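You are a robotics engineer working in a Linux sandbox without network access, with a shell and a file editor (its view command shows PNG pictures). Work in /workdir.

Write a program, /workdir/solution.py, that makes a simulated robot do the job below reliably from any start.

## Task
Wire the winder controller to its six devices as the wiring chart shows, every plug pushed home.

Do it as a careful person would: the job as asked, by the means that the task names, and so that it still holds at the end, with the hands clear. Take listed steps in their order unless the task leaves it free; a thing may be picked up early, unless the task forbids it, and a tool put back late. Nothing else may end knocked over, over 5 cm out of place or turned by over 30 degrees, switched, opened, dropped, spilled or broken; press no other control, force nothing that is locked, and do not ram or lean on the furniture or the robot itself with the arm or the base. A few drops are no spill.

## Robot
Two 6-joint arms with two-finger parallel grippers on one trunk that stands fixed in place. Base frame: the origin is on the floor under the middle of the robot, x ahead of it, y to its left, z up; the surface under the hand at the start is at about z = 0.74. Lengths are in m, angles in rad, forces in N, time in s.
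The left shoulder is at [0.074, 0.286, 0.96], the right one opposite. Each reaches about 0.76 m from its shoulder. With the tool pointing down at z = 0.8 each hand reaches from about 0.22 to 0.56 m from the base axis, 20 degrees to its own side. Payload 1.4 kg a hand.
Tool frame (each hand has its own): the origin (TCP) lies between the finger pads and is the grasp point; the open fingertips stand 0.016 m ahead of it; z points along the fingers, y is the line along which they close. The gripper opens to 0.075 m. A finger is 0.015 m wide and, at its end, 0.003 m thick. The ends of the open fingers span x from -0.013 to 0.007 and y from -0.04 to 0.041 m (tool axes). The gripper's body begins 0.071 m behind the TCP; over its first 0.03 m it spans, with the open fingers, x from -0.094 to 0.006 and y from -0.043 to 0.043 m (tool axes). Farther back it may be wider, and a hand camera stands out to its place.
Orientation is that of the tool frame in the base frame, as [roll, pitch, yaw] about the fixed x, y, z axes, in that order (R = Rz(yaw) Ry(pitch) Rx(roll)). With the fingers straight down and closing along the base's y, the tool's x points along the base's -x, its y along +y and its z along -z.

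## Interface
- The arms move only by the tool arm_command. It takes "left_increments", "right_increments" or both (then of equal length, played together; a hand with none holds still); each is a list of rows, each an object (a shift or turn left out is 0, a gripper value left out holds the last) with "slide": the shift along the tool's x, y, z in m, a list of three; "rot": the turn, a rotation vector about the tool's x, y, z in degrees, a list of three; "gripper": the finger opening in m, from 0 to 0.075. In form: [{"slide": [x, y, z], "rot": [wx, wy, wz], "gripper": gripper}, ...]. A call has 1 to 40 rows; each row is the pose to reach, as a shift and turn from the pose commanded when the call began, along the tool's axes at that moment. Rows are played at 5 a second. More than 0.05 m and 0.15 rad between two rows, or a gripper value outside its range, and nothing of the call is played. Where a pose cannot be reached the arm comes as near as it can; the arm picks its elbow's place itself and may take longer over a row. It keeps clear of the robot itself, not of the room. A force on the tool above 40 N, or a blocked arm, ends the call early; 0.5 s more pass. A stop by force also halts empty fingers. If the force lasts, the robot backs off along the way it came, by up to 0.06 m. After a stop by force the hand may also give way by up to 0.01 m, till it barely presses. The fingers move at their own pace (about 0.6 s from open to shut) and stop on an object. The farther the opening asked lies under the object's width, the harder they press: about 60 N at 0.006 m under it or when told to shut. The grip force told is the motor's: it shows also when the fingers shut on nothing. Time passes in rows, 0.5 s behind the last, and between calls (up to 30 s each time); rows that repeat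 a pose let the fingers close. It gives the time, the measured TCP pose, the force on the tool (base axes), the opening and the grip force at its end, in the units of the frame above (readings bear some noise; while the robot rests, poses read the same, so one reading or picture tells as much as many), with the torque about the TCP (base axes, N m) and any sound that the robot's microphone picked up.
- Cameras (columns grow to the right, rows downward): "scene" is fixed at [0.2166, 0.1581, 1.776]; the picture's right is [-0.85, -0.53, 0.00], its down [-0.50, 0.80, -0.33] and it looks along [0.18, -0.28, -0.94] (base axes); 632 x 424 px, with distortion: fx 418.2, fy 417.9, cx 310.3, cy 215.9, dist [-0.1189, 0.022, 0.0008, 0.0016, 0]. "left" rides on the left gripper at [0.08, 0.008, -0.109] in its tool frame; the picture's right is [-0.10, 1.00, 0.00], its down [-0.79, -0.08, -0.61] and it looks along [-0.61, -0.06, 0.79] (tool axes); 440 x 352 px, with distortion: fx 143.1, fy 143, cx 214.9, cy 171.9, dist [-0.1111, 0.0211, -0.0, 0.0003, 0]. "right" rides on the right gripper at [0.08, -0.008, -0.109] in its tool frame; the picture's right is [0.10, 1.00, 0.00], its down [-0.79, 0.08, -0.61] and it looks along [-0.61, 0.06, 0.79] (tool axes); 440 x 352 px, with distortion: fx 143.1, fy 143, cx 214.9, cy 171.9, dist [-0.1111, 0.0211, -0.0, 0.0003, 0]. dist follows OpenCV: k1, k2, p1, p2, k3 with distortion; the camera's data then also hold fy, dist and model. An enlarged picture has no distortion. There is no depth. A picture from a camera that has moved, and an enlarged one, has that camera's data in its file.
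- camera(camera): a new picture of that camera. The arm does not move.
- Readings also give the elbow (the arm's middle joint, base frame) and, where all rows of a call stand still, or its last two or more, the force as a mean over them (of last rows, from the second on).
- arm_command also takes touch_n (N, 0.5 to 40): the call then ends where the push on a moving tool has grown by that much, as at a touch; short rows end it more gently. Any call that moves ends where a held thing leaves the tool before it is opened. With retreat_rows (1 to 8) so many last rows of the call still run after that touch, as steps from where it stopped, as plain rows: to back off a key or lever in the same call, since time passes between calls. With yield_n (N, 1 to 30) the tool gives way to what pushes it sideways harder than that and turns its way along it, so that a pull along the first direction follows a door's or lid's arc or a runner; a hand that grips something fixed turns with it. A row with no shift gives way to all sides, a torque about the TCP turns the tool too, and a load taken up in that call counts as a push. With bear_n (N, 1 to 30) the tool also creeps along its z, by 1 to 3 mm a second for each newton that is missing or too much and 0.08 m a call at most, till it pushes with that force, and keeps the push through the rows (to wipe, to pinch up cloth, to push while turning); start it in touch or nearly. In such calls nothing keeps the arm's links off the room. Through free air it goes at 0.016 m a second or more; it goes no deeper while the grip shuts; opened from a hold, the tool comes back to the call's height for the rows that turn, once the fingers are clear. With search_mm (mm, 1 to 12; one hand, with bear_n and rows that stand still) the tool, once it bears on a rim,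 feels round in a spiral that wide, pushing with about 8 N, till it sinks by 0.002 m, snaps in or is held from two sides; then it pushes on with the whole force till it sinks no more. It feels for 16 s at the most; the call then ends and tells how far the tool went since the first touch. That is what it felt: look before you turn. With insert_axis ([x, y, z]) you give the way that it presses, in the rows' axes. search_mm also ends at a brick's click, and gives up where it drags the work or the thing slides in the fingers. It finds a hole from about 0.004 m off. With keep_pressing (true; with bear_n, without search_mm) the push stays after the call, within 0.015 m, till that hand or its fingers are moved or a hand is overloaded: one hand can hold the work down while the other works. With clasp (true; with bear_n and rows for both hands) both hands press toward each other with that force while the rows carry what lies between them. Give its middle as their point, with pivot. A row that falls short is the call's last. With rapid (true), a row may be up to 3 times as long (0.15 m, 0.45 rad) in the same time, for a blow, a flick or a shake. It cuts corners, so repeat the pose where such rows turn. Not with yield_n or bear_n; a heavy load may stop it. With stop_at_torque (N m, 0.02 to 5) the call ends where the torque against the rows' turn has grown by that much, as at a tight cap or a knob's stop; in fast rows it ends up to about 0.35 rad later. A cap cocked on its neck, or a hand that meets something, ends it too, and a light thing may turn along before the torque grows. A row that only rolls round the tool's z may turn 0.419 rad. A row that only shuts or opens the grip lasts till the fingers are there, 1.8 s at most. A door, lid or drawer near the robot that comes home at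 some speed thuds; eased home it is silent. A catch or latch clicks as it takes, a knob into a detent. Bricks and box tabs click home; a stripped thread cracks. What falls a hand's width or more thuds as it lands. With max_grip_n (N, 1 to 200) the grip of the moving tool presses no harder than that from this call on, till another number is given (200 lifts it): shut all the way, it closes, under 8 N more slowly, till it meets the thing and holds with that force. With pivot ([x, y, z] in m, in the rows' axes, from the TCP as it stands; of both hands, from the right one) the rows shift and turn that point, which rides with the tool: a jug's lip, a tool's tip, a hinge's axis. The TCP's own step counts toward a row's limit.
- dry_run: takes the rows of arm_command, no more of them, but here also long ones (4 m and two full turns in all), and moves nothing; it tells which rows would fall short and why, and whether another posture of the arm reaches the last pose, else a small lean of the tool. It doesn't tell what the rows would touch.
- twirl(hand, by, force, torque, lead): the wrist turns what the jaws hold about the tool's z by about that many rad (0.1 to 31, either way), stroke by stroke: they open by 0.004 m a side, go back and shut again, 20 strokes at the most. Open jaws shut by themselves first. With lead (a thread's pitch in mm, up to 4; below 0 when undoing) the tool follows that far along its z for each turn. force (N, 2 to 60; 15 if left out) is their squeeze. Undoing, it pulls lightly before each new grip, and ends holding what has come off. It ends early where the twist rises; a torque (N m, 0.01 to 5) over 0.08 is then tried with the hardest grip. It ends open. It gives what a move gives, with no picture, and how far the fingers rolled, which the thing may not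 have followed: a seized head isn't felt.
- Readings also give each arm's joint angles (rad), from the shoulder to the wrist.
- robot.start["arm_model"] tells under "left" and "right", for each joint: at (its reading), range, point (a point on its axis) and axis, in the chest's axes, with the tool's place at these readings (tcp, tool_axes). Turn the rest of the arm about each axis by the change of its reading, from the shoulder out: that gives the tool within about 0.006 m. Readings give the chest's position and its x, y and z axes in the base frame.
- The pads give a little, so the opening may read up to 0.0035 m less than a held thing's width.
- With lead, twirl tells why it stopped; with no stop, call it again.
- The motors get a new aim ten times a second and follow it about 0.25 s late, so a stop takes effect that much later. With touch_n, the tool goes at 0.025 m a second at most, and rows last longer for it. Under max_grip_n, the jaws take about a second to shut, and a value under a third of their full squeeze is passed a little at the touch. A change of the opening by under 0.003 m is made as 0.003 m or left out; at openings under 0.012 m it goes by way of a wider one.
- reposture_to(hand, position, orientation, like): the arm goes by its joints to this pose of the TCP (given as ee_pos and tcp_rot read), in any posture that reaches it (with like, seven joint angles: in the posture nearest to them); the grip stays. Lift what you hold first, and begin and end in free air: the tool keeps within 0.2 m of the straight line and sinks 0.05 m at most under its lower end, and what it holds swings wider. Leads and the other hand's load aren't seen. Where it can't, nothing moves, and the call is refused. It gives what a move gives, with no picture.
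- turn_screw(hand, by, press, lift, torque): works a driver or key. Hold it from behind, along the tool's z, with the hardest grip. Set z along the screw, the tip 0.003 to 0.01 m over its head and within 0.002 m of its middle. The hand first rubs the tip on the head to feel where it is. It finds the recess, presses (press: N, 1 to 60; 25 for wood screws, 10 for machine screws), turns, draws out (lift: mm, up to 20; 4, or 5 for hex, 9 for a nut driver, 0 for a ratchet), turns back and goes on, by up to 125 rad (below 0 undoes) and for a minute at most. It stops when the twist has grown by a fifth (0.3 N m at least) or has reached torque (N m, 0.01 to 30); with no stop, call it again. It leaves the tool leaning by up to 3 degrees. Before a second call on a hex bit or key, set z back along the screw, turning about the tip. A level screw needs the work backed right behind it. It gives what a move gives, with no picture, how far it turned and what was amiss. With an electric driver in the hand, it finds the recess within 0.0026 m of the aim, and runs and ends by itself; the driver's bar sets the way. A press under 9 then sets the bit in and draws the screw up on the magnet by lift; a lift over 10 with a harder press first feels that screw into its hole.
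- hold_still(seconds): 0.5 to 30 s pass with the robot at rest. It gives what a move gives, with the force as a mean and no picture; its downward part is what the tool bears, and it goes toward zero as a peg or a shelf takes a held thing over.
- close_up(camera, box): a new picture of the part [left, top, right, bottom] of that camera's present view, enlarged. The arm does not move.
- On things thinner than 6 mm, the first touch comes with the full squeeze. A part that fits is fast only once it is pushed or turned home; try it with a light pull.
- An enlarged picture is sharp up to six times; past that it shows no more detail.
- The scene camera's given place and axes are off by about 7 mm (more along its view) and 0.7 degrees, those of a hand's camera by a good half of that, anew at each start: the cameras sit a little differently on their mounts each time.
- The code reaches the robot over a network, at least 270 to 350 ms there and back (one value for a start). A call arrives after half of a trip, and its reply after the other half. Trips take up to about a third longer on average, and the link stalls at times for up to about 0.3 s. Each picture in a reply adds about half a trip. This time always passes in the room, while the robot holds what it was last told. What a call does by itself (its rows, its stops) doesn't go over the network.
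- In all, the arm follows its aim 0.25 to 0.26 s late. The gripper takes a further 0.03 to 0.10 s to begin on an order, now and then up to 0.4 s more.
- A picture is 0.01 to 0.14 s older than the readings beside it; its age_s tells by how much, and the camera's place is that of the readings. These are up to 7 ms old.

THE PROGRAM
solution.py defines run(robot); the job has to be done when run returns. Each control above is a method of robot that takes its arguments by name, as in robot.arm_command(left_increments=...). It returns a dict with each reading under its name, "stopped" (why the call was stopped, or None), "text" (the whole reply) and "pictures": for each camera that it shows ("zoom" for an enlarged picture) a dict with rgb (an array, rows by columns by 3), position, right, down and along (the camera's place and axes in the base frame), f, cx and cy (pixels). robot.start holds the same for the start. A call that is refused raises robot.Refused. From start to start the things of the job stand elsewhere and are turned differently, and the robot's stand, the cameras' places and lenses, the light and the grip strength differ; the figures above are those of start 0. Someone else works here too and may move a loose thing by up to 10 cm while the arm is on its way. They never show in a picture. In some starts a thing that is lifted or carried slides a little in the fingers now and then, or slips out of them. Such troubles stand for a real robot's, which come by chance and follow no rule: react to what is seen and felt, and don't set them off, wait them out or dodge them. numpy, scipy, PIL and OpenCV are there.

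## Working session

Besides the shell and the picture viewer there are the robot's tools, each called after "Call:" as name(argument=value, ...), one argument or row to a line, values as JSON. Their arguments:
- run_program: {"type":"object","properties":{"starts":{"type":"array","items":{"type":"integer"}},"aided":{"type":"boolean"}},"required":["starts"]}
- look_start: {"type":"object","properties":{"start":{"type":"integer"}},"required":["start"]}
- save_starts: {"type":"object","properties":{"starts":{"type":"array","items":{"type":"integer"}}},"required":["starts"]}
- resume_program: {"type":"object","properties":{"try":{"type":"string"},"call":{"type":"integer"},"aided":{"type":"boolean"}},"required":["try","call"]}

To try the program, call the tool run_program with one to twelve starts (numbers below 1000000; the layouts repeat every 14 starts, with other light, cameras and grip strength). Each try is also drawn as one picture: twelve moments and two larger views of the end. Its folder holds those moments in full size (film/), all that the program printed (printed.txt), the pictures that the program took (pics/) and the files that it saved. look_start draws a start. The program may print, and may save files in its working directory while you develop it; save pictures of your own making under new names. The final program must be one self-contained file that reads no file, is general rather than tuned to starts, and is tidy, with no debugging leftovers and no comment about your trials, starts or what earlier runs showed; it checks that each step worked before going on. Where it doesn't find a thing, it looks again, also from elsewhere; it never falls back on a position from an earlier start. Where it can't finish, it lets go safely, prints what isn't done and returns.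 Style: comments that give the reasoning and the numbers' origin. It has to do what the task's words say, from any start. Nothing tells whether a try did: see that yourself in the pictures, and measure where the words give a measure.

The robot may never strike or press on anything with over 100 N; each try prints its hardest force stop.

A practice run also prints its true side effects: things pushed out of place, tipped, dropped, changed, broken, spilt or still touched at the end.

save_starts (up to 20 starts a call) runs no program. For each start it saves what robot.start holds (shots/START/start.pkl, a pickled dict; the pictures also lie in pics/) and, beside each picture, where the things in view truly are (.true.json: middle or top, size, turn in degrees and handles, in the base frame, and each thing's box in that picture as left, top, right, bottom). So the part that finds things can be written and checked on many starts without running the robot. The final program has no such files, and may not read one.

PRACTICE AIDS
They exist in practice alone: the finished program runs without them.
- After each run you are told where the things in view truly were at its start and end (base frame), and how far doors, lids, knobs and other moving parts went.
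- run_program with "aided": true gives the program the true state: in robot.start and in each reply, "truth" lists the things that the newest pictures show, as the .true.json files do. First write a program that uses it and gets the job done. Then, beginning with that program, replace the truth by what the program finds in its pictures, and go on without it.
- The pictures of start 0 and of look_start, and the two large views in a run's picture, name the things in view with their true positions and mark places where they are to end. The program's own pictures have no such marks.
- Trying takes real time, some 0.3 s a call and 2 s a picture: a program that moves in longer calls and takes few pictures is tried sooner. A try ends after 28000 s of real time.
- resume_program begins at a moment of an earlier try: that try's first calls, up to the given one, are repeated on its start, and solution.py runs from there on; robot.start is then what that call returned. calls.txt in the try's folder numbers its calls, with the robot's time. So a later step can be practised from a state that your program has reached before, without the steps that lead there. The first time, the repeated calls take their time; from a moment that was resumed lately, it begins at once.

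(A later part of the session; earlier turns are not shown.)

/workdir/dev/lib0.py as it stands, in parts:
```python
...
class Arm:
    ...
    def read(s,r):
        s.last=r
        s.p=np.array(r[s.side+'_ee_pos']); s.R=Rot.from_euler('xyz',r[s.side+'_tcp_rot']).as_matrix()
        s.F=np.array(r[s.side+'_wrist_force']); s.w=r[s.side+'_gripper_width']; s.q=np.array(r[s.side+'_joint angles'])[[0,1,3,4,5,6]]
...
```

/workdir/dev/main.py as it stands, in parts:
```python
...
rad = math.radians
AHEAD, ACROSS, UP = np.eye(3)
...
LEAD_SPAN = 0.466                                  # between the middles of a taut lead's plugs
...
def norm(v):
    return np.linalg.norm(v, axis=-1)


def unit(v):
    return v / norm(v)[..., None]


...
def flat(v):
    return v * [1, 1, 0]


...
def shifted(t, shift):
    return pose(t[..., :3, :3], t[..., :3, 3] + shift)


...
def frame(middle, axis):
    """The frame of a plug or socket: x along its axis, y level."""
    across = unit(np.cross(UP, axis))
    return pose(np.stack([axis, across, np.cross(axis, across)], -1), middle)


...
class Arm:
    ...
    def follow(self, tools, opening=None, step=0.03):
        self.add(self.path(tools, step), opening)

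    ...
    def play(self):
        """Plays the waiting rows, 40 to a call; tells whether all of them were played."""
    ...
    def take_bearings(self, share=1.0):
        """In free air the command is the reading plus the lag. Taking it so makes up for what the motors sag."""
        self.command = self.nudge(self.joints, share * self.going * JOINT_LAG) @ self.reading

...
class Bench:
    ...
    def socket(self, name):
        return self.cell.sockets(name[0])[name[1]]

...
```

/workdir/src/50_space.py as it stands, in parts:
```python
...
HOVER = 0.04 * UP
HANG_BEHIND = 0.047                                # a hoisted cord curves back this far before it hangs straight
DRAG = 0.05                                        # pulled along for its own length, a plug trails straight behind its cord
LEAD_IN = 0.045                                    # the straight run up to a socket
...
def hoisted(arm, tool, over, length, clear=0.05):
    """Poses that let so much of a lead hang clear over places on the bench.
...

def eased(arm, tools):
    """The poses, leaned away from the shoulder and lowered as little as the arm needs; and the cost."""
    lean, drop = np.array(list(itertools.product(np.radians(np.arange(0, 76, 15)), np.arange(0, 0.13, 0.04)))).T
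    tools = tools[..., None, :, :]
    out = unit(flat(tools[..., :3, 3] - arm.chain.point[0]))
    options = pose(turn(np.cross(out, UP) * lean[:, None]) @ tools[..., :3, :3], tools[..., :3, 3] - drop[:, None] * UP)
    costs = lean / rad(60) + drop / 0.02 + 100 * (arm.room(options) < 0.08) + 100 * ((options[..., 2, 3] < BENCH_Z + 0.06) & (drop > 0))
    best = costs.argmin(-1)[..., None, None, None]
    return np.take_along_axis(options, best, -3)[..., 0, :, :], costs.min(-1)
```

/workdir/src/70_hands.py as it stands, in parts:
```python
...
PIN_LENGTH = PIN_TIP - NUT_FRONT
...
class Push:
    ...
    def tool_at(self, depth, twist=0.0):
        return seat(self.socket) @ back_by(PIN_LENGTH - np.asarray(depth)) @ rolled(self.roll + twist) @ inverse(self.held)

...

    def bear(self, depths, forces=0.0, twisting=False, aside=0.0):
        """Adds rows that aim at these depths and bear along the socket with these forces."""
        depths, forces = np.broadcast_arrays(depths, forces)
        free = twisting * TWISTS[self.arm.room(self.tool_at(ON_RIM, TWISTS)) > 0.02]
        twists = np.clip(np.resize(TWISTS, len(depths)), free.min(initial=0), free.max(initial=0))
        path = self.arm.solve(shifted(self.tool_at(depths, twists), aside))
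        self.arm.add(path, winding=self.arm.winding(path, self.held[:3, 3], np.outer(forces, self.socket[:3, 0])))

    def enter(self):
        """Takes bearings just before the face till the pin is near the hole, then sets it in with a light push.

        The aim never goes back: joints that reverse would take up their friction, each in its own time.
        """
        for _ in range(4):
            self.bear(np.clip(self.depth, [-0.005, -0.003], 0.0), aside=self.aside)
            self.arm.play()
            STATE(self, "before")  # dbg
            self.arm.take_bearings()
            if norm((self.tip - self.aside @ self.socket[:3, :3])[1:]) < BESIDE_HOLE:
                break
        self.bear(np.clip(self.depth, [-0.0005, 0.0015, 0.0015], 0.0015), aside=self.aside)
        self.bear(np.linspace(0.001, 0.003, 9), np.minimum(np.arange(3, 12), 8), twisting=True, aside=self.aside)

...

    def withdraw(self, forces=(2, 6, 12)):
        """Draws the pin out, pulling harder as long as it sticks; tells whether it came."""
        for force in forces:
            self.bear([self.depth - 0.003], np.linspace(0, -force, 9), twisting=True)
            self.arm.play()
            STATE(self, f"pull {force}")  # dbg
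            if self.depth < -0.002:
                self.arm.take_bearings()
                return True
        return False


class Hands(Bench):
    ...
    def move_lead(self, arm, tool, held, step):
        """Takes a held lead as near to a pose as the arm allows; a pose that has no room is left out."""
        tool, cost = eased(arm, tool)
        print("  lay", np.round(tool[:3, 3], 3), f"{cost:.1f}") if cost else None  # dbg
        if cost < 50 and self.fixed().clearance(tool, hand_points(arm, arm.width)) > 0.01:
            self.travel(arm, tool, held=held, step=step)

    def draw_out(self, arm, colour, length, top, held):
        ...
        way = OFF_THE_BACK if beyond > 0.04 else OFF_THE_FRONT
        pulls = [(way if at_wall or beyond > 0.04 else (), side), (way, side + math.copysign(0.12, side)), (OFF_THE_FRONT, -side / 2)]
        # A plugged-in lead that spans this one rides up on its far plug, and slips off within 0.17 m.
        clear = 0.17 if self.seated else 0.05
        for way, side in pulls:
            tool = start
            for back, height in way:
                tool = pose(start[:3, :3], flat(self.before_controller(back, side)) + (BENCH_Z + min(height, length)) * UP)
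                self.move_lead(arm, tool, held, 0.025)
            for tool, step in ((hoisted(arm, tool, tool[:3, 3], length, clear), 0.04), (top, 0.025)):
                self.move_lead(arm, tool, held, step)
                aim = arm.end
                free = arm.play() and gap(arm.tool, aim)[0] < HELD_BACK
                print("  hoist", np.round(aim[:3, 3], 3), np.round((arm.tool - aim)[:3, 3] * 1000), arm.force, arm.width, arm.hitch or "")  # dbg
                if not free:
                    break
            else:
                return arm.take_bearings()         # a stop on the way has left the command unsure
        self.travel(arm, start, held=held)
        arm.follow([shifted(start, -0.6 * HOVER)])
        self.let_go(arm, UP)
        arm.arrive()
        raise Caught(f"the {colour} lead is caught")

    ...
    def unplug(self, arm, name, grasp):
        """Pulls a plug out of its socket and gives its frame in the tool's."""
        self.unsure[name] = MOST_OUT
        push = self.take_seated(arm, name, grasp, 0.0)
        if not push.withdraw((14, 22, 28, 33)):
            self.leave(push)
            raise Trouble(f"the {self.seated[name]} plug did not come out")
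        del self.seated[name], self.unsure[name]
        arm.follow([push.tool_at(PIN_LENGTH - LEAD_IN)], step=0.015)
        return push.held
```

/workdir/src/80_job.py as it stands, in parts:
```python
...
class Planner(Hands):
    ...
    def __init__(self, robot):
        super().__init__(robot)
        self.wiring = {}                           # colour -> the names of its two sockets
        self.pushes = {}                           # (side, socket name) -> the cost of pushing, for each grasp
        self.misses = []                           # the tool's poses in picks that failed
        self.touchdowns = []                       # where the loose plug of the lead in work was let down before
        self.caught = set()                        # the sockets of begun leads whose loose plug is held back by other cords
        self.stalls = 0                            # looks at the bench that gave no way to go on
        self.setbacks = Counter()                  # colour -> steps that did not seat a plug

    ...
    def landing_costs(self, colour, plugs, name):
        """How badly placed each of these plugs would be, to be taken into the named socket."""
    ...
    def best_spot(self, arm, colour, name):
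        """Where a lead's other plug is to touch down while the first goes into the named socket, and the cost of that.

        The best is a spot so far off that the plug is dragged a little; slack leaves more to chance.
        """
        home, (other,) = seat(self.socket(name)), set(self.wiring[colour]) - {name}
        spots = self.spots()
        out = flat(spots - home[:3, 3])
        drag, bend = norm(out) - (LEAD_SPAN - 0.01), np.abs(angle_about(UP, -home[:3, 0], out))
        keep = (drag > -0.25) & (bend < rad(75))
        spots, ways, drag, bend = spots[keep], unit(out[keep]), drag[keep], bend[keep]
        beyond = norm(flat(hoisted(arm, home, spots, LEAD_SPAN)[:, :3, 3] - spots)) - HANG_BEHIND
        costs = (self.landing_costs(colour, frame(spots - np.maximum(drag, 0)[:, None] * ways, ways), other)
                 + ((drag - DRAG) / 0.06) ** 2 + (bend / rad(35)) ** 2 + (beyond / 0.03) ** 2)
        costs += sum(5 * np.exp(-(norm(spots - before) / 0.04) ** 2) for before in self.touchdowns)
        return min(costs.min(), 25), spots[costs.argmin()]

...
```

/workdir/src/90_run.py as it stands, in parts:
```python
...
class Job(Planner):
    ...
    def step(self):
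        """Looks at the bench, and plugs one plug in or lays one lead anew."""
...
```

```bash
cd /workdir; cat src/60_bench.py src/90_run.py; cat dev/full.py | tail -40; cat dev/build.sh dev/lg.sh
```

```text
# ---- Looking round and getting about -------------------------------------------------------
# The controller stands ahead of the robot and the devices to both sides: the inward heading of each row.
ROW_HEADING = {"controller": 0.0, "left": rad(90), "right": rad(-90)}
BENCH_MIDDLE = np.array([0.39, -0.08, SOCKET_Z])   # the middle of the hands' reach, as the survey's first aim


class Bench:
    """What is known of the bench, and the moves that keep clear of it."""

    def __init__(self, robot):
        self.robot = robot
        self.left, self.right = self.arms = [Arm(robot, side) for side in ("left", "right")]
        self.cell = Cell(self.arms)
        self.lying = {colour: [] for colour in COLOURS}    # frames of the loose plugs that have been seen
        self.cords = {}                                    # colour -> points along that lead
        self.crossings = np.zeros((0, 3))                  # where a cord runs over a loose plug
        self.seated = {}                                   # a socket's name (row, place in the row) -> colour
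        self.unsure = {}                                   # of those, the ones to be looked at -> how far out is too far

    def socket(self, name):
        return self.cell.sockets(name[0])[name[1]]

    def seats(self, colour):
        return [seat(self.socket(name))[:3, 3] for name in self.seated if self.seated[name] == colour]

    def fixed(self):
        plugs = [(seat(self.socket(name)), *PLUG_BOX) for name in self.seated]
        return Boxes([TRUNK, *furniture(self.cell), *plugs])

    def before_controller(self, back, side):
        """Places on the bench, by their distance from the controller's face and to the left of its middle."""
        return carry(self.cell.row_frame("controller"), np.stack(np.broadcast_arrays(-back, side, LYING_Z - SOCKET_Z), -1))

    def travel(self, arm, goal, opening=None, held=None, tether=None, step=0.045):
        """Sends the hand to a pose by the shortest of some ways that keeps clear.

        held: a plug's frame in the tool's; tether: a point, and how far from it the hand may get.
        """
        if goal is not arm.rest:
            self.park(self.arms[arm is self.left])
        points = hand_points(arm, max(arm.width, opening or 0))
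        if held is not None:
            points = np.concatenate([points, carry(held, PLUG_POINTS)])
        # Loose plugs and the cords' arches count as a layer over the bench.
        obstacles = Boxes([*self.fixed().boxes, (np.eye(4), (-1, -2, 0), (2, 2, BENCH_Z + 0.03))])
        start = arm.end
        ends = obstacles.clearance(np.array([start, goal]), points)
        best = math.inf, None
        for rise, by_joints, detour in itertools.product((0, 0.03, 0.07, 0.12, 0.2), (False, True), (0, 0.05, 0.12)):
            height = min(start[2, 3], goal[2, 3]) + rise
            first, last = (shifted(end, UP * max(0.0, height - end[2, 3])) for end in (start, goal))
            middle = between(first, last, 0.5)
            middle = shifted(middle, detour * unit(flat(BENCH_MIDDLE - 0.05 * AHEAD - middle[:3, 3])))
            vias = [via for via in (first, *([middle] if detour else []), last)
                    if min(sum(gap(via, end)) for end in (start, goal)) > 0.001] + [goal]
            length = sum(gap(a, b)[0] for a, b in zip([start, *vias], vias)) + 0.02 * by_joints
            if length < best[0]:
                path = arm.path(vias, step, by_joints)
                cost = length + self.way_cost(arm, path, obstacles, points, ends, tether)
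                best = min(best, (cost, path), key=lambda item: item[0])
        if best[0] > 50:
            raise Trouble(f"no clear way for the {arm.side} hand")
        arm.add(best[1], opening)

    @staticmethod
    def way_cost(arm, path, obstacles, points, ends, tether):
        """In m of detour. Near its ends a way need have no more room than they have."""
        start = arm.end
        path = np.concatenate([[arm.solve(start)], path])
        steps = np.abs(np.diff(path, axis=0)).max()
        tools = arm.reached(np.linspace(path[:-1], path[1:], 3)[1:].swapaxes(0, 1).reshape(-1, 6))
        if steps > 0.5 or arm.room(tools).min() < min(0.01, arm.room(start) - 0.01):
            return 100.0
        if tether:
            drawn = norm(tools[:, :3, 3] - tether[0])
            if drawn.max() > max(tether[1], drawn[0] + 0.003, drawn[-1] + 0.003):
                return 100.0
        away = norm(tools[:, None, :3, 3] - [start[:3, 3], tools[-1, :3, 3]])
        wanted = np.minimum(0.03, (ends + 0.3 * away).min(1) - 0.002)
        lack = np.maximum(wanted - obstacles.clearance(tools, points), 0).max()
        return 100.0 if lack > 0.018 else 20 * lack + max(0.0, steps - 0.2)

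    def park(self, arm):
        if not arm.parked:
            self.travel(arm, arm.rest)
            arm.arrive()
            arm.parked = True

    def view_of(self, arm, point, heading, slant, distance, zoom):
        """A picture of a point from a slant, with the fingers open; None where the arm cannot get there."""
        tool = arm.viewpoint(point, heading, slant, distance)
        if tool is None:
            return None
        self.travel(arm, tool, FULL_OPEN)
        return arm.look(point, zoom)

    def find_row(self, arm, row, slant, distance, zoom):
        """Looks till a picture shows the row whole: again at the rings it saw, else along the bench for some."""
        heading = ROW_HEADING[row]
        inward, along = level(heading), level(heading + rad(90))
        first = (self.cell.row_frame(row)[:3, 3] if row in self.cell.rows
                 else BENCH_MIDDLE + inward * (0.14 if row == "controller" else 0.34))
        aims = [first + a * inward + b * along for a, b in ((0, 0), (0, 0.1), (0, -0.1), (0.1, 0), (-0.1, 0))]
        for attempt in range(8):
            aim = aims.pop(0) if aims else first
            view = self.view_of(arm, aim, heading + rad(12 * (attempt // 2 % 3) * (-1) ** attempt),
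                                rad(slant), distance, zoom * 0.95 ** attempt)
            if view is not None:
                if row in self.cell.add(view):
                    return view
                rings = [carry(view.camera, ring[1]) for ring in view.rings if ring[0] == row]
                if rings:                          # their middle lies toward the missing ones, as seen from the aim
                    aims.insert(0, np.r_[(1.5 * np.mean(rings, 0) - 0.5 * aim)[:2], SOCKET_Z])
        raise Trouble(f"the {row} sockets were not found")

    def survey(self):
        """Each hand looks at all three rows; the sockets and both arms' errors are fitted to what they saw."""
        # Row, swing off its heading and slant (degrees), distance, zoom. A swung look need not show the row whole.
        looks = {self.right: [("controller", 0, 62, 0.36, 1.9), ("controller", 20, 52, 0.3, 2), ("right", 0, 52, 0.3, 2),
                              ("right", 30, 48, 0.28, 2), ("left", 0, 60, 0.4, 2.4)],
                 self.left: [("right", 0, 62, 0.45, 3), ("controller", -20, 62, 0.34, 1.9), ("left", 0, 46, 0.3, 2),
                             ("left", -35, 50, 0.3, 2)]}
        for arm in looks:
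            tips = []
            for row, swing, slant, distance, zoom in looks[arm]:
                if swing == 0:
                    self.find_row(arm, row, slant, distance, zoom)
                elif view := self.view_of(arm, self.cell.row_frame(row)[:3, 3], ROW_HEADING[row] + rad(swing),
                                          rad(slant), distance, zoom):
                    self.cell.add(view)
                if len(tips) < 3:
                    tips.append(arm.look(carry(arm.tool, finger_apexes(0).mean(0)), 4))
            rays = find_apexes(tips)
            if rays is not None:
                self.cell.apexes[arm] = finger_apexes(tips[0].width), rays
        misfit = self.cell.fit()
        for view in self.cell.views:
            self.note_plugs(view)
        print(f"survey: misfit {misfit:.2f}", {row: np.round(numbers, 3).tolist() for row, numbers in self.cell.rows.items()})  # dbg

    def chart_views(self):
        """Pictures of the chart behind the controller, and a place near it: first from the scene camera, then a hand's."""
        controller = self.cell.row_frame("controller")
        for arm in self.arms:
            self.park(arm)
        scene = View(self.robot.start["pictures"]["scene"])
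        outline = scene.project(carry(controller, corners((0.11, -0.29, 0.0), (0.3, 0.27, 0.2))))
        box = np.clip([outline.min(0), outline.max(0)], 0, scene.rgb.shape[1::-1]).ravel().tolist()
        yield View(self.robot.close_up(camera="scene", box=box)["pictures"]["zoom"]), carry(controller, [0.2, 0, 0.12])
        for arm, side in itertools.product(self.arms, (0.0, 0.1, -0.1)):
            place = carry(controller, [0.2, side, 0.09])
            if view := self.view_of(arm, place, heading_of(controller[:3, 0]), rad(55), 0.42, 2):
                yield view, place

    def read_chart(self):
        """The wiring that the chart shows: colour -> the names of its two sockets."""
        devices = [(row, k) for row in ("left", "right") for k in range(ROW_COUNT[row])]
        labels, readings = {name: [] for name in devices}, []

        def note_labels(views):
            for view, name in itertools.product(filter(None, views), devices):
                if norm(view.eye - self.socket(name)[:3, 3]) < 0.4 and (text := device_label(view, self.socket(name))):
                    labels[name].append(text)

        note_labels(self.cell.views)
        for count, (view, place) in enumerate(self.chart_views()):
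            DEBUG(view, "chart")  # dbg
            readings += chart_readings(view, place)
            if count == 1:                         # the labels may be to blame, so they get a closer look too
                note_labels([self.view_of(arm, carry(self.cell.row_frame(arm.side), LABEL_MIDDLE), 0.0, rad(20), 0.28, 2.5)
                             for arm in self.arms])
            if wiring := match_chart(readings, labels):
                return wiring
        raise Trouble("the wiring chart could not be read")

    def hidden(self, view):
        """The pixels of the controller, chart and devices, and of the fingers."""
        return hull_mask(view, Boxes(furniture(self.cell)).solids(), 2) | masks_of(view)["fingers"]

    def note_plugs(self, view):
        """Brings the list of loose plugs up to date with what a view shows."""
        hidden = hull_mask(view, self.fixed().solids()[1:], 1)

        def in_sight(plug):
            pixels = view.project(carry(plug, [[TAIL, 0, 0], [0, 0, 0], [NUT_FRONT, 0, 0]]))
            covered = pick_pixels(view, hidden | masks_of(view)["fingers"], pixels, outside=True)
            return not covered.any() and norm(plug[:3, 3] - view.eye) < 0.45

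        view.plugs = {}
        for colour in COLOURS:
            count, known = 2 - len(self.seats(colour)), self.lying[colour]
            # A plug that is partly hidden by a cord is believed only where one was seen before.
            found = [fit_lying(view, plug)[0] for score, plug in (find_plugs(view, colour, hidden) if count else [])
                     if score > (0.4 if any(alike(plug, old) for old in known) else 0.7)]
            unseen = [old for old in known if not in_sight(old) and all(gap(old, plug)[0] > 0.03 for plug in found)]
            view.plugs[colour], self.lying[colour] = found, (found + unseen)[:count]

    def look_down(self, aim, heading=0.0, slant=rad(12)):
        """Notes the plugs round a place on the bench, with the hand that is out if that can get near enough."""
        for arm, nearer in itertools.product(sorted(self.arms, key=lambda arm: arm.parked), (0.0, 0.07, 0.14)):
            tool = arm.viewpoint(aim + nearer * unit(flat(arm.chain.point[0] - aim)), heading, slant, 0.36, 30)
            if tool is not None:
                self.travel(arm, tool, FULL_OPEN)
                # The picture's far part is the wider, so it is centred beyond the aim.
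                view = arm.look(aim + 0.02 * level(heading), 2.1 + 3 * nearer)
                self.note_plugs(view)
                return view
        return None

    def look_round(self):
        """Two views from above bring the loose plugs and all cords up to date."""
        hand = min(self.arms, key=lambda arm: arm.parked).end[:3, 3]
        aims = sorted(self.before_controller(0.17, np.array([0.17, -0.17])), key=lambda aim: norm(aim - hand))
        views = [(view, self.hidden(view)) for aim in aims if (view := self.look_down(aim))]
        plugs = [*itertools.chain(*self.lying.values()), *(seat(self.socket(name)) for name in self.seated)]
        for colour in COLOURS:
            points, eyes = [np.zeros((0, 3))], [np.zeros((0, 3))]
            for view, hidden in views:
                # Nuts and pins glint as white as the white cord.
                metal = colour == "white" and hull_mask(view, [part for plug in plugs for part in plug_solids(plug, 0.002)[:2]])
                seen = cord_points(view, colour, hidden | metal)
                back, side, _ = carry(inverse(self.cell.row_frame("controller")), seen).T
                points.append(seen[(-0.31 < back) & (back < 0.07) & (np.abs(side) < 0.42)])
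                eyes.append(0 * points[-1] + view.eye)
            self.cords[colour] = raise_arches(np.concatenate(points), np.concatenate(eyes), self.seats(colour))
        # A cord that runs over a plug is as much in the way as an arch.
        self.crossings = np.reshape([plug[:3, 3] + 0.012 * UP for view, hidden in views for colour in COLOURS
                                     for plug in view.plugs[colour] if crossed(view, colour, plug, hidden)], (-1, 3))
        [DEBUG(view, "top", lying=self.lying, cords=self.cords, crossings=self.crossings) for view, hidden in views]  # dbg

    def search(self, enough):
        """Looks farther out and from aside, till enough has been seen."""
        for back, side, heading, slant in ((0.0, 0.3, 0, 22), (0.2, 0.25, 60, 30), (0.25, 0.0, 0, 5), (0.2, -0.25, -60, 30),
                                           (0.0, -0.3, 0, 22), (0.1, 0.0, 40, 30), (0.1, 0.0, -40, 30)):
            if not enough():
                self.look_down(self.before_controller(back, side), rad(heading), rad(slant))


# ---- The job -------------------------------------------------------------------------------
MOST_STEPS = 60                                    # twelve plugs and four looks at them make 16, if all goes well
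MOST_STALLS = 4


class Job(Planner):
    def tether(self, colour):
        """For a begun lead its seat, and how far from there its loose plug can get."""
        return next(((place, LEAD_SPAN - 0.005) for place in self.seats(colour)), None)

    def take(self, arm, colour, hold, grasp, at_plug=True):
        self.misses.append(hold @ grasp.take)      # till the fingers are known to hold it
        held = (self.take_plug if at_plug else self.take_cord)(arm, colour, hold, grasp)
        self.misses.pop()
        return held

    def relay(self, step):
        held = self.take(step.arm, step.colour, step.hold, step.grasp, step.at_plug)
        self.lying[step.colour] = []
        if step.length:
            end = shifted(step.end @ step.grasp.hold, HOVER)
            self.lay(step.arm, step.colour, step.length, carry(step.landing, DRAG * AHEAD), end, held)
            self.let_go(step.arm, UP)
        else:
            self.put_down(step.arm, held, step.landing, self.tether(step.colour))

    def connect(self, step):
        arm, colour, home = step.arm, step.colour, seat(self.socket(step.name))
        if step.source:
            self.pushes[arm.side, step.source] += [1 + (grasp.tilt == step.grasp.tilt) for grasp in GRASPS]
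        self.caught -= set(self.wiring[colour])
        held = self.unplug(arm, step.source, step.grasp) if step.source else self.take(arm, colour, step.hold, step.grasp)
        tether = self.tether(colour)
        roll = rolled(push_cost(arm, self.socket(step.name), inverse(held), self.fixed())[1])
        try:
            if tether:
                # A long straight run leaves the cord behind its plug, and not across the next sockets.
                for distance in (0.16, 0.12, 0.08):
                    tool = shifted(home @ back_by(distance) @ roll @ inverse(held), 0.035 * UP)
                    if arm.room(tool) > 0.1 and self.fixed().clearance(tool, hand_points(arm, arm.width)) > 0.02:
                        self.travel(arm, tool, held=held, tether=tether)
                        break
            else:
                self.lying[colour] = []
                self.touchdowns.append(step.spot)
                self.lay(arm, colour, LEAD_SPAN, step.spot, shifted(home @ back_by(LEAD_IN) @ roll @ inverse(held), 0.03 * UP), held)
            self.insert(arm, colour, step.name, held, tether)
        except Trouble:
            # Next time another tilt of the hand, or the other arm, gets its chance.
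            self.pushes[arm.side, step.name] += [2 + 2 * (grasp.tilt == step.grasp.tilt) for grasp in GRASPS]
            arm.play()
            if PLUG_WIDTH[0] < arm.width < 0.02:
                self.set_aside(arm, colour, step.name, held, tether)
            raise

    def set_aside(self, arm, colour, name, held, tether):
        """Lays a plug that did not go home on a free spot nearby, to be taken anew."""
        here, spots = arm.end @ held, self.spots()[::2]
        ways = level(heading_of(here[:3, 0]) + np.radians([0, 45, -45]))
        plugs = frame(np.repeat(spots, len(ways), 0), np.tile(ways, (len(spots), 1)))
        tools = plugs @ inverse(held)
        costs = (self.landing_costs(colour, plugs, name) + norm(plugs[:, :3, 3] - here[:3, 3]) / 0.04
                 + reach_cost(arm, tools, shifted(tools, HOVER))
                 + shortfall(self.fixed().clearance(tools, hand_points(arm, 0.028)), 0.005, 0.02))
        if tether:
            costs += 100 * (norm(tools[:, :3, 3] - tether[0]) > tether[1] - 0.02)
        self.put_down(arm, held, plugs[costs.argmin()], tether)

    def step(self):
        """Looks at the bench, and plugs one plug in or lays one lead anew."""
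        self.look_round()
        step = self.next_step()
        if step is None:
            self.stalls += 1
            raise Trouble("no lead can be taken as it lies")
        print("   seen", {c: [(np.round(p[:3, 3], 3).tolist(), round(math.degrees(heading_of(p[:3, 0])))) for p in self.lying[c]] for c in COLOURS if len(self.seats(c)) == 1})  # dbg
        print(type(step).__name__, step.colour, step.arm.side, f"cost {step.cost:.1f}", np.round(np.degrees([step.grasp.tilt, step.grasp.roll, step.grasp.swing])), step.grasp.flipped, *((step.name, np.round(step.hold[:2, 3], 3), round(math.degrees(heading_of(step.hold[:3, 0]))), "spot", step.spot, step.source) if isinstance(step, Connection) else (step.hold[:2, 3], step.at_plug, round(step.length, 3), "landing", step.landing[:2, 3], step.landing[:2, 0])), "t", max(arm.reply["time"] for arm in self.arms))  # dbg
        self.setbacks[step.colour] += 1
        try:
            (self.connect if isinstance(step, Connection) else self.relay)(step)
        except Caught:                             # pulled from its other end, the lead may come free
            self.misses.append(step.hold @ step.grasp.take)
            self.caught |= set(self.wiring[step.colour]) & set(self.seated)
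            raise
        if isinstance(step, Connection) and not step.source:
            self.setbacks[step.colour] = 0
            if not self.empty(step.colour):
                self.touchdowns = []
            if not any(map(self.empty, COLOURS)):  # any plug may have been tugged at since it went in
                self.unsure = dict.fromkeys(self.seated, MOST_OUT) | self.unsure

    def inspect(self):
        """Looks at three sockets side by side: a plug that is missing is struck off, one that stands out is pushed again."""
        hand = min(self.arms, key=lambda arm: arm.parked).end[:3, 3]
        row, k = min(self.unsure, key=lambda name: norm(self.socket(name)[:3, 3] - hand))
        outs = {name: [] for name in self.unsure if name[0] == row and name[1] // 3 == k // 3}
        middle, views = self.socket((row, k // 3 * 3 + 1)), 0
        arm = min(self.arms, key=lambda arm: norm(arm.chain.point[0] - middle[:3, 3]))
        for swing in (0, 25, -25):                 # a doubt is settled from both sides
            view = self.view_of(arm, carry(middle, -0.01 * AHEAD), heading_of(middle[:3, 0]) + rad(swing), rad(35), 0.27, 2.6)
            views += view is not None
            DEBUG(view, "inspect") if view else None  # dbg
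            for name in outs if view else []:
                if (out := standing_out(view, row, self.socket(name), self.seated[name])) is not None:
                    outs[name].append(out)
            if all(seen and np.median(seen) < self.unsure[name] - 0.0005 for name, seen in outs.items()):
                break
        print("inspect", {name: np.round(np.array(seen) * 1000, 1).tolist() for name, seen in outs.items()})  # dbg
        if not views:
            raise Trouble(f"the {row} sockets cannot be looked at")
        for name, seen in outs.items():
            if not seen:
                del self.seated[name]
            elif np.median(seen) > self.unsure[name]:
                self.unsure[name] = MOST_OUT
                arm = min(self.arms, key=lambda arm: self.push_costs(arm, name).min())
                grasp = GRASPS[(self.push_costs(arm, name) + [grasp.cost for grasp in GRASPS]).argmin()]
                self.pushes[arm.side, name] += [1 + 2 * (other.tilt == grasp.tilt) for other in GRASPS]
                self.push_again(arm, name, grasp, float(np.median(seen)))
                continue
            del self.unsure[name]

    def prepare(self):
        self.survey()
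        self.wiring = self.read_chart()

    def attempt(self, action):
        """After trouble the move that was begun is finished, and what a hand still holds is let go of."""
        try:
            action()
        except (Trouble, self.robot.Refused, ValueError, cv2.error) as trouble:
            print("Trouble:", trouble)
            traceback.print_exc(file=sys.stdout) if not isinstance(trouble, Trouble) else None  # dbg
            for arm in self.arms:
                arm.play()
                if arm.width < 0.02:
                    self.let_go(arm, UP)
                    arm.play()

    def not_done(self):
        return [f"the {colour} plug is not known to be home in {row} socket {k + 1}" for colour in self.wiring
                for row, k in self.wiring[colour] if (row, k) not in self.seated or (row, k) in self.unsure]

    def work(self):
        for _ in range(3):
            if not self.wiring:
                self.attempt(self.prepare)
        for _ in range(MOST_STEPS):
            CHECKPOINT(self)  # dbg
            if self.not_done() and self.stalls < MOST_STALLS:
                self.attempt(self.inspect if self.unsure else self.step)
        for arm in 2 * self.arms:                  # a hand that is stopped on its way gets a second chance
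            self.attempt(lambda: self.park(arm))
        print("; ".join(self.not_done()) or ("All twelve plugs are home." if self.wiring else "Nothing is wired."))


def run(robot):
    Job(robot).work()
import sys
sys.path.insert(0,'/workdir/dev')
from devrun import *
def run(robot):
    robot=rec.Rec(robot); rec.quiet()
    J=Job(robot); J.work(); ck.save(J,'end')
    print('wiring right' if J.wiring==WIRING else ('WIRING WRONG',J.wiring))
#!/bin/sh
cd /workdir; python - <<'PY'
import glob
parts=[open(f).read().strip('\n') for f in sorted(glob.glob('src/*.py'))]
s='\n\n\n'.join(parts)+'\n'
open('dev/main.py','w').write(s)
open('dev/final.py','w').write(''.join(l for l in s.splitlines(True) if not l.rstrip().endswith('# dbg')))
PY
#!/bin/sh
grep -v "rank\|checkpoint" /workdir/runs/$1/log.txt | sed 's/    \[view \([0-9]*\) .*/[v\1]/' | tr '\n' '\r' | sed 's/\]\r\[v/ /g; s/\(\[v[0-9 ]*\]\)\r/\1 /g' | tr '\r' '\n' | sed 's/  */ /g' | cut -c1-${2:-200}
```

```bash
cd /workdir; cp -r src src_v8; python - <<'PY'
import re
def sub(f,a,b):
    s=open(f).read(); assert s.count(a)==1,(f,a,s.count(a)); open(f,'w').write(s.replace(a,b))
H='src/70_hands.py'
sub(H,'''    def bear(self, depths, forces=0.0, twisting=False, aside=0.0):
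        """Adds rows that aim at these depths and bear along the socket with these forces."""''','''    def bear(self, depths, forces=0.0, twisting=False, aside=0.0, slope=0.0):
        """Adds rows that aim at these depths and bear along the socket, or on a slope down from it, with these forces."""''')
sub(H,'''np.outer(forces, self.socket[:3, 0])))''','''np.outer(forces, self.socket[:3, 0] - slope * UP)))''')
sub(H,'''    def withdraw(self, forces=(2, 6, 12)):''','''    def withdraw(self, forces=(2, 6, 12), slope=0.0):''')
sub(H,'''np.linspace(0, -force, 9), twisting=True)''','''np.linspace(0, -force, 9), twisting=True, slope=slope)''')
sub(H,'''                self.arm.take_bearings()
                return True''','''                return True''')
sub(H,'''        if not push.withdraw((14, 22, 28, 33)):''','''        # Set free, the wound-up wrist swings back by 5 mm a newton and a third as far down: hence small steps, and upward.
        if not push.withdraw((16, 19, 22, 25, 28, 32), slope=0.35):''')
sub(H,'''        arm.follow([push.tool_at(PIN_LENGTH - LEAD_IN)], step=0.015)
        return push.held''','''        arm.follow([shifted(push.tool_at(PIN_LENGTH - LEAD_IN), 0.03 * UP)], step=0.015)
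        if arm.play():
            arm.take_bearings()
        return push.held''')
sub(H,'''                self.move_lead(arm, tool, held, 0.025)
            for tool, step in''','''                self.move_lead(arm, tool, held, 0.025)
            for tool, step in''')
S='src/50_space.py'
sub(S,'HANG_BEHIND = 0.047 ','HANG_BEHIND = 0.03  ')
sub(S,'''def eased(arm, tools):''','''def dragged(home, spots):
    """Where a lead's loose plug ends up that touches down on a spot while the other is taken home."""
    out = flat(spots - home[:3, 3])
    return spots - unit(out) * np.maximum(norm(out) - LEAD_SPAN, 0)[..., None]


def eased(arm, tools):''')
J='src/80_job.py'
sub(J,'''        drag, bend = norm(out) - (LEAD_SPAN - 0.01), np.abs''','''        drag, bend = norm(out) - LEAD_SPAN, np.abs''')
sub(J,'''        beyond = norm(flat(hoisted(arm, home, spots, LEAD_SPAN)[:, :3, 3] - spots)) - HANG_BEHIND
        costs = (self.landing_costs(colour, frame(spots - np.maximum(drag, 0)[:, None] * ways, ways), other)
                 + ((drag - DRAG) / 0.06) ** 2 + (bend / rad(35)) ** 2 + (beyond / 0.03) ** 2)
        costs += sum(5 * np.exp(-(norm(spots - before) / 0.04) ** 2) for before in self.touchdowns)''','''        hands, ends = hoisted(arm, home, spots, LEAD_SPAN)[:, :3, 3], dragged(home, spots)
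        astray = norm(flat(hands - spots) - HANG_BEHIND * unit(flat(hands - arm.chain.point[0])))
        costs = (self.landing_costs(colour, frame(ends, ways), other)
                 + ((drag - DRAG) / 0.05) ** 2 + (bend / rad(35)) ** 2 + (astray / 0.03) ** 2)
        costs += sum(5 * np.exp(-(norm(ends - before) / 0.04) ** 2) for before in self.tried_ends)''')
sub(J,'''        self.touchdowns = []                       # where the loose plug of the lead in work was let down before''','''        self.tried_ends = []                       # where the loose plug of the lead in work was to end up before''')
R='src/90_run.py'
sub(R,'self.touchdowns.append(step.spot)','self.tried_ends.append(dragged(home, step.spot))')
sub(R,'self.touchdowns = []','self.tried_ends = []')
PY
grep -n touchdowns -r src dev/*.py | grep -v "^dev/\(main\|final\)"; sh dev/build.sh; cat dev/devrun.py dev/ck.py dev/t56.py; ls runs | tail -8
```

```text
dev/devrun.py:25:    for k,v in dict(stalls=0,touchdowns=[],caught=set(),cords={},wiring=WIRING,pushes={},misses=[],setbacks=Counter(),unsure={},crossings=np.zeros((0,3))).items():
import sys
sys.path.insert(0,'/workdir/dev')
import main
from main import *
import rec,pickle,ck
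np.set_printoptions(precision=4,suppress=True,linewidth=250)
_f=[None]; _n=[0]; _last=[None]
def DEBUG(v,tag,**k):
    if _f[0] is None: _f[0]=open('views.pkl','wb')
    pickle.dump((tag,v.rgb.astype(np.uint8),v.camera,getattr(v,'tool',np.eye(4)),v.f,v.centre,getattr(v,'width',0),k),_f[0]); _f[0].flush()
    if tag in ('bad grip','top','chart','inspect'): print(f'    [view {_n[0]} {tag}]')
    _n[0]+=1
def STATE(p,tag):
    arm=p.arm; P=inverse(p.socket)@arm.tool@p.held@rolled(-p.roll)
    print(f"  {tag}: tip",np.round(carry(P,PIN_TIP*AHEAD)*1000,1),"rot",np.round(np.degrees(turn_vector(P[:3,:3])),1),"F",np.round(arm.force@p.socket[:3,:3],1),arm.heard,(arm.hitch or "")[:70])
_k=[0]
def CHECKPOINT(J):
    if _last[0]==J.robot.n: return
    _last[0]=J.robot.n; ck.save(J,f's{_k[0]}'); _k[0]+=1
main.DEBUG=DEBUG; main.STATE=STATE; main.CHECKPOINT=CHECKPOINT
CH={'yellow':(0,'left',2),'orange':(1,'left',0),'purple':(2,'left',1),'white':(3,'right',0),'blue':(4,'right',1),'red':(5,'right',2)}
WIRING={c:(('controller',k),(row,j)) for c,(k,row,j) in CH.items()}
def fresh(J):
    from collections import Counter
    for k,v in dict(stalls=0,touchdowns=[],caught=set(),cords={},wiring=WIRING,pushes={},misses=[],setbacks=Counter(),unsure={},crossings=np.zeros((0,3))).items():
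        if not hasattr(J,k): setattr(J,k,v)
    return J
import pickle,os,numpy as np
def save(job,name):
    r=job.robot; job.robot=None
    for a in job.arms: a.robot=None
    views=job.cell.views; job.cell.views=[]
    pickle.dump(job,open(name+'.ck','wb')); job.cell.views=views
    job.robot=r
    for a in job.arms: a.robot=r
    print('checkpoint',name,'after call',getattr(r,'n',None))
def load(path,robot):
    job=pickle.load(open(path,'rb')); job.robot=robot
    for a in job.arms: a.robot=robot
    return job
from devrun import *
import main,re
main.DEBUG=lambda *a,**k:None
for a in sys.argv[1:]:
    run,c=a.split('/'); n=int(re.search(f'checkpoint {c} after call (\\d+)',open(f'/workdir/runs/{run}/log.txt').read())[1])
    R=rec.Replay(f'/workdir/runs/{run}/calls.pkl',n)
    J=fresh(ck.load(f'/workdir/runs/{run}/{c}.ck',R)); J.search=lambda *a:None
    J.look_round(); print(run,c,n,list(J.seated.values()),dict(J.setbacks)); s=J.next_step()
    print('  ->',s and (type(s).__name__,s.colour,s.arm.side,round(s.cost,1),np.round(np.degrees([s.grasp.tilt,s.grasp.roll,s.grasp.swing])),s.grasp.flipped,s.hold[:2,3],getattr(s,'length',None)))
026_start24
027_start24
028_start24
029_start17
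030_start101
030_start105
031_start107
031_start98
```

```bash
cd /workdir; python - <<'PY'
def sub(f,a,b):
    s=open(f).read(); assert s.count(a)==1,(f,a,s.count(a)); open(f,'w').write(s.replace(a,b))
H='src/70_hands.py'
sub(H,'''                self.move_lead(arm, tool, held, 0.025)
            for tool, step in''','''                self.move_lead(arm, tool, held, 0.025)
                if arm.hitch and arm.play():       # a stop has left the command unsure, and here the lead is slack again
                    arm.take_bearings()
            for tool, step in''')
sub(H,'''                return arm.take_bearings()         # a stop on the way has left the command unsure
''','''                return arm.take_bearings()
''')
sub('dev/devrun.py','touchdowns=[]','tried_ends=[]')
PY
sh dev/build.sh; cd dev; time python t56.py 030_start101/s0 030_start101/s2 030_start105/s0 030_start105/s4 2>&1 | cut -c1-200; cp full.py ../solution.py
```

```text
030_start101 s0 28 [] {}
    red rank 13.1 outlook 30.4 1.8 right ('right', 2) [ 0.301 -0.315]
    orange rank 7.3 outlook 23.7 5.0 right ('left', 0) [0.325 0.228]
    yellow rank 2.7 outlook 18.1 9.2 left ('left', 2) [0.349 0.126]
    blue rank 3.4 outlook 17.7 13.8 left ('controller', 4) [0.537 0.285]
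    purple rank 2.5 outlook 18.1 8.5 right ('left', 1) [ 0.497 -0.355]
    white rank 13.2 outlook 30.4 2.3 right ('right', 0) [ 0.45  -0.225]
  -> ('Connection', 'purple', 'right', np.float64(8.5), array([40.,  0.,  0.]), False, array([ 0.497 , -0.3549]), None)
030_start101 s2 56 ['yellow', 'yellow'] {'yellow': 0}
    red rank 39.0 outlook 53.7 3.1 right ('right', 2) [ 0.301 -0.315]
    orange rank 7.3 outlook 21.4 5.0 right ('left', 0) [0.325 0.229]
    blue rank 3.8 outlook 15.4 15.3 left ('controller', 4) [0.538 0.285]
    purple rank 2.1 outlook 15.4 8.4 right ('left', 1) [ 0.498 -0.354]
    white rank 15.2 outlook 30.0 2.4 right ('right', 0) [ 0.45  -0.224]
  -> ('Connection', 'purple', 'right', np.float64(8.4), array([40.,  0.,  0.]), False, array([ 0.4975, -0.3541]), None)
030_start105 s0 43 [] {}
    red rank 8.6 outlook 20.8 6.3 right ('right', 2) [ 0.22  -0.355]
    orange rank 13.5 outlook 26.5 3.0 right ('left', 0) [0.266 0.203]
    yellow rank 30.7 outlook 42.9 6.1 right ('left', 2) [ 0.303 -0.378]
    blue rank 0.2 outlook 13.7 0.8 right ('right', 1) [0.411 0.147]
    purple rank 7.1 outlook 19.7 4.4 right ('left', 1) [ 0.423 -0.4  ]
    white rank 40.8 outlook 54.5 0.1 right ('right', 0) [0.361 0.204]
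  -> ('Connection', 'blue', 'right', np.float64(0.8), array([35., -8.,  0.]), False, array([0.411 , 0.1469]), None)
030_start105 s4 100 ['blue', 'blue', 'orange', 'orange'] {'blue': 0, 'orange': 0}
    red rank 4.5 outlook 9.6 8.2 right ('right', 2) [ 0.221 -0.355]
    yellow rank 1.9 outlook 7.1 7.5 right ('left', 2) [0.284 0.09 ]
    purple rank 5.8 outlook 11.3 6.2 right ('left', 1) [ 0.403 -0.344]
    white rank 10.4 outlook 17.0 1.9 right ('right', 0) [ 0.344 -0.254]
  -> ('Connection', 'yellow', 'right', np.float64(7.5), array([35.,  0.,  0.]), False, array([0.2843, 0.0899]), None)
real	0m11.826s
user	0m11.358s
sys	0m0.553s
```

Call:
run_program(
  starts=[119,108,112,100],
)

```text
start 119: the program ran to its end; ended at 936 s after 344 calls; force stops 0; side effects: none; picture: runs/032_start119/film.png
truly, at the start (base frame, m): orange lead middle [0.258, -0.034, 0.743]; orange plug middle [0.265, 0.2, 0.748], turned -2.0 degrees; orange plug middle [0.251, -0.268, 0.748], turned 178.0 degrees; purple lead middle [0.426, -0.168, 0.744]; purple plug middle [0.455, 0.064, 0.748], turned -5.0 degrees; purple plug middle [0.422, -0.401, 0.748], turned -174.0 degrees; yellow lead middle [0.294, -0.146, 0.743]; yellow plug middle [0.285, 0.088, 0.748], turned 2.0 degrees; yellow plug middle [0.302, -0.38, 0.748], turned -178.0 degrees; red lead middle [0.203, -0.124, 0.743]; red plug middle [0.186, 0.109, 0.748], turned 4.0 degrees; red plug middle [0.219, -0.358, 0.748], turned -176.0 degrees; blue lead middle [0.438, -0.086, 0.743]; blue plug middle [0.409, 0.144, 0.748], turned 0.0 degrees; blue plug middle [0.453, -0.316, 0.748], turned 177.0 degrees; white lead middle [0.353, -0.033, 0.743]
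truly, at the end (base frame, m): orange lead middle [0.289, 0.034, 0.763]; orange plug middle [0.235, 0.224, 0.782], turned 0.0 degrees; orange plug middle [0.454, -0.01, 0.782], turned -89.0 degrees; purple lead middle [0.308, 0.031, 0.76]; purple plug middle [0.454, -0.07, 0.782], turned -90.0 degrees; purple plug middle [0.325, 0.224, 0.782], turned -1.0 degrees; yellow lead middle [0.34, 0.089, 0.76]; yellow plug middle [0.415, 0.224, 0.782], turned -1.0 degrees; yellow plug middle [0.454, 0.05, 0.782], turned -90.0 degrees; red lead middle [0.278, -0.26, 0.76]; red plug middle [0.454, -0.25, 0.782], turned -90.0 degrees; red plug middle [0.235, -0.424, 0.782], turned -179.0 degrees; blue lead middle [0.312, -0.24, 0.758]; blue plug middle [0.325, -0.424, 0.782], turned -180.0 degrees; blue plug middle [0.453, -0.19, 0.782], turned -91.0 degrees; white lead middle [0.357, -0.235, 0.759]

start 108: the program ran to its end; ended at 752 s after 274 calls; force stops 1, the hardest at 40 N; side effects: none; picture: runs/032_start108/film.png
truly, at the start (base frame, m): orange lead middle [0.313, -0.107, 0.743]; orange plug middle [0.313, 0.127, 0.748], turned 0.0 degrees; orange plug middle [0.312, -0.341, 0.748], turned 180.0 degrees; purple lead middle [0.416, -0.151, 0.744]; purple plug middle [0.432, 0.08, 0.748], turned 11.0 degrees; purple plug middle [0.4, -0.382, 0.748], turned -169.0 degrees; yellow lead middle [0.326, -0.182, 0.743]; yellow plug middle [0.321, 0.052, 0.748], turned 1.0 degrees; yellow plug middle [0.33, -0.416, 0.748], turned -179.0 degrees; red lead middle [0.252, -0.093, 0.743]; red plug middle [0.26, 0.141, 0.748], turned -2.0 degrees; red plug middle [0.242, -0.326, 0.748], turned 178.0 degrees; blue lead middle [0.595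, 0.0, 0.744]; blue plug middle [0.582, 0.234, 0.749], turned 8.0 degrees; white lead middle [0.408, -0.133, 0.743]; white plug middle [0.372, 0.095, 0.748], turned 0.0 degrees
truly, at the end (base frame, m): orange lead middle [0.324, 0.041, 0.76]; orange plug middle [0.285, 0.224, 0.782], turned 0.0 degrees; orange plug middle [0.504, -0.01, 0.782], turned -89.0 degrees; purple lead middle [0.362, 0.024, 0.762]; purple plug middle [0.504, -0.07, 0.782], turned -90.0 degrees; purple plug middle [0.375, 0.224, 0.782], turned 0.0 degrees; yellow lead middle [0.407, 0.063, 0.761]; yellow plug middle [0.504, 0.05, 0.782], turned -90.0 degrees; yellow plug middle [0.465, 0.224, 0.782], turned 0.0 degrees; red lead middle [0.329, -0.258, 0.76]; red plug middle [0.285, -0.424, 0.782], turned -180.0 degrees; red plug middle [0.504, -0.25, 0.782], turned -90.0 degrees; blue lead middle [0.378, -0.227, 0.774]; blue plug middle [0.504, -0.19, 0.782], turned 94.0 degrees; blue plug middle [0.375, -0.424, 0.782], turned 180.0 degrees; white lead middle [0.408, -0.234, 0.758]

start 112: the program ran to its end; ended at 722 s after 265 calls; force stops 0; side effects: none; picture: runs/032_start112/film.png
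truly, at the start (base frame, m): orange lead middle [0.342, -0.021, 0.743]; orange plug middle [0.319, 0.212, 0.748], turned 5.0 degrees; orange plug middle [0.364, -0.254, 0.748], turned -174.0 degrees; purple lead middle [0.52, -0.221, 0.743]; purple plug middle [0.467, 0.007, 0.748], turned 13.0 degrees; purple plug middle [0.573, -0.448, 0.748], turned -167.0 degrees; yellow lead middle [0.425, -0.181, 0.743]; yellow plug middle [0.401, 0.052, 0.748], turned 6.0 degrees; yellow plug middle [0.448, -0.413, 0.748], turned -175.0 degrees; red lead middle [0.302, -0.123, 0.743]; red plug middle [0.311, 0.111, 0.748], turned -2.0 degrees; red plug middle [0.292, -0.357, 0.748], turned 178.0 degrees; blue lead middle [0.527, -0.051, 0.743]; blue plug middle [0.537, 0.183, 0.748], turned -3.0 degrees; blue plug middle [0.516, -0.284, 0.749], turned 175.0 degrees; white lead middle [0.416, -0.035, 0.744]
truly, at the end (base frame, m): orange lead middle [0.376, 0.04, 0.758]; orange plug middle [0.335, 0.224, 0.782], turned 0.0 degrees; orange plug middle [0.554, -0.01, 0.781], turned -91.0 degrees; purple lead middle [0.41, 0.028, 0.762]; purple plug middle [0.554, -0.07, 0.783], turned -90.0 degrees; purple plug middle [0.425, 0.224, 0.782], turned 0.0 degrees; yellow lead middle [0.439, 0.095, 0.76]; yellow plug middle [0.515, 0.224, 0.782], turned 0.0 degrees; yellow plug middle [0.554, 0.05, 0.782], turned -90.0 degrees; red lead middle [0.378, -0.259, 0.761]; red plug middle [0.554, -0.25, 0.783], turned -90.0 degrees; red plug middle [0.335, -0.424, 0.782], turned -180.0 degrees; blue lead middle [0.417, -0.236, 0.76]; blue plug middle [0.554, -0.19, 0.782], turned -91.0 degrees; blue plug middle [0.425, -0.424, 0.782], turned 180.0 degrees; white lead middle [0.455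, -0.233, 0.762]

start 100: the program ran to its end; ended at 1222 s after 465 calls; force stops 0; side effects: none; picture: runs/032_start100/film.png
truly, at the start (base frame, m): orange lead middle [0.286, -0.022, 0.743]; orange plug middle [0.298, 0.212, 0.748], turned -3.0 degrees; orange plug middle [0.275, -0.256, 0.748], turned 177.0 degrees; purple lead middle [0.41, -0.134, 0.744]; purple plug middle [0.46, 0.094, 0.748], turned -8.0 degrees; purple plug middle [0.375, -0.364, 0.748], turned -177.0 degrees; yellow lead middle [0.305, -0.154, 0.743]; yellow plug middle [0.297, 0.08, 0.748], turned -1.0 degrees; yellow plug middle [0.318, -0.388, 0.748], turned -177.0 degrees; red lead middle [0.221, -0.077, 0.743]; red plug middle [0.234, 0.157, 0.748], turned -3.0 degrees; red plug middle [0.207, -0.31, 0.748], turned 177.0 degrees; blue lead middle [0.408, -0.069, 0.744]; blue plug middle [0.401, 0.164, 0.748], turned -5.0 degrees; blue plug middle [0.426, -0.301, 0.748], turned -177.0 degrees; white lead middle [0.411, -0.013, 0.743]
truly, at the end (base frame, m): orange lead middle [0.289, 0.032, 0.759]; orange plug middle [0.235, 0.223, 0.782], turned 0.0 degrees; orange plug middle [0.454, -0.011, 0.781], turned -89.0 degrees; purple lead middle [0.31, 0.033, 0.762]; purple plug middle [0.326, 0.223, 0.782], turned 0.0 degrees; purple plug middle [0.454, -0.07, 0.783], turned -91.0 degrees; yellow lead middle [0.43, 0.075, 0.788]; yellow plug middle [0.415, 0.223, 0.782], turned -178.0 degrees; yellow plug middle [0.454, 0.05, 0.782], turned 90.0 degrees; red lead middle [0.285, -0.254, 0.76]; red plug middle [0.235, -0.424, 0.782], turned -180.0 degrees; red plug middle [0.454, -0.25, 0.782], turned -91.0 degrees; blue lead middle [0.322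, -0.233, 0.759]; blue plug middle [0.325, -0.424, 0.782], turned -180.0 degrees; blue plug middle [0.454, -0.19, 0.782], turned -91.0 degrees; white lead middle [0.355, -0.238, 0.757]
```

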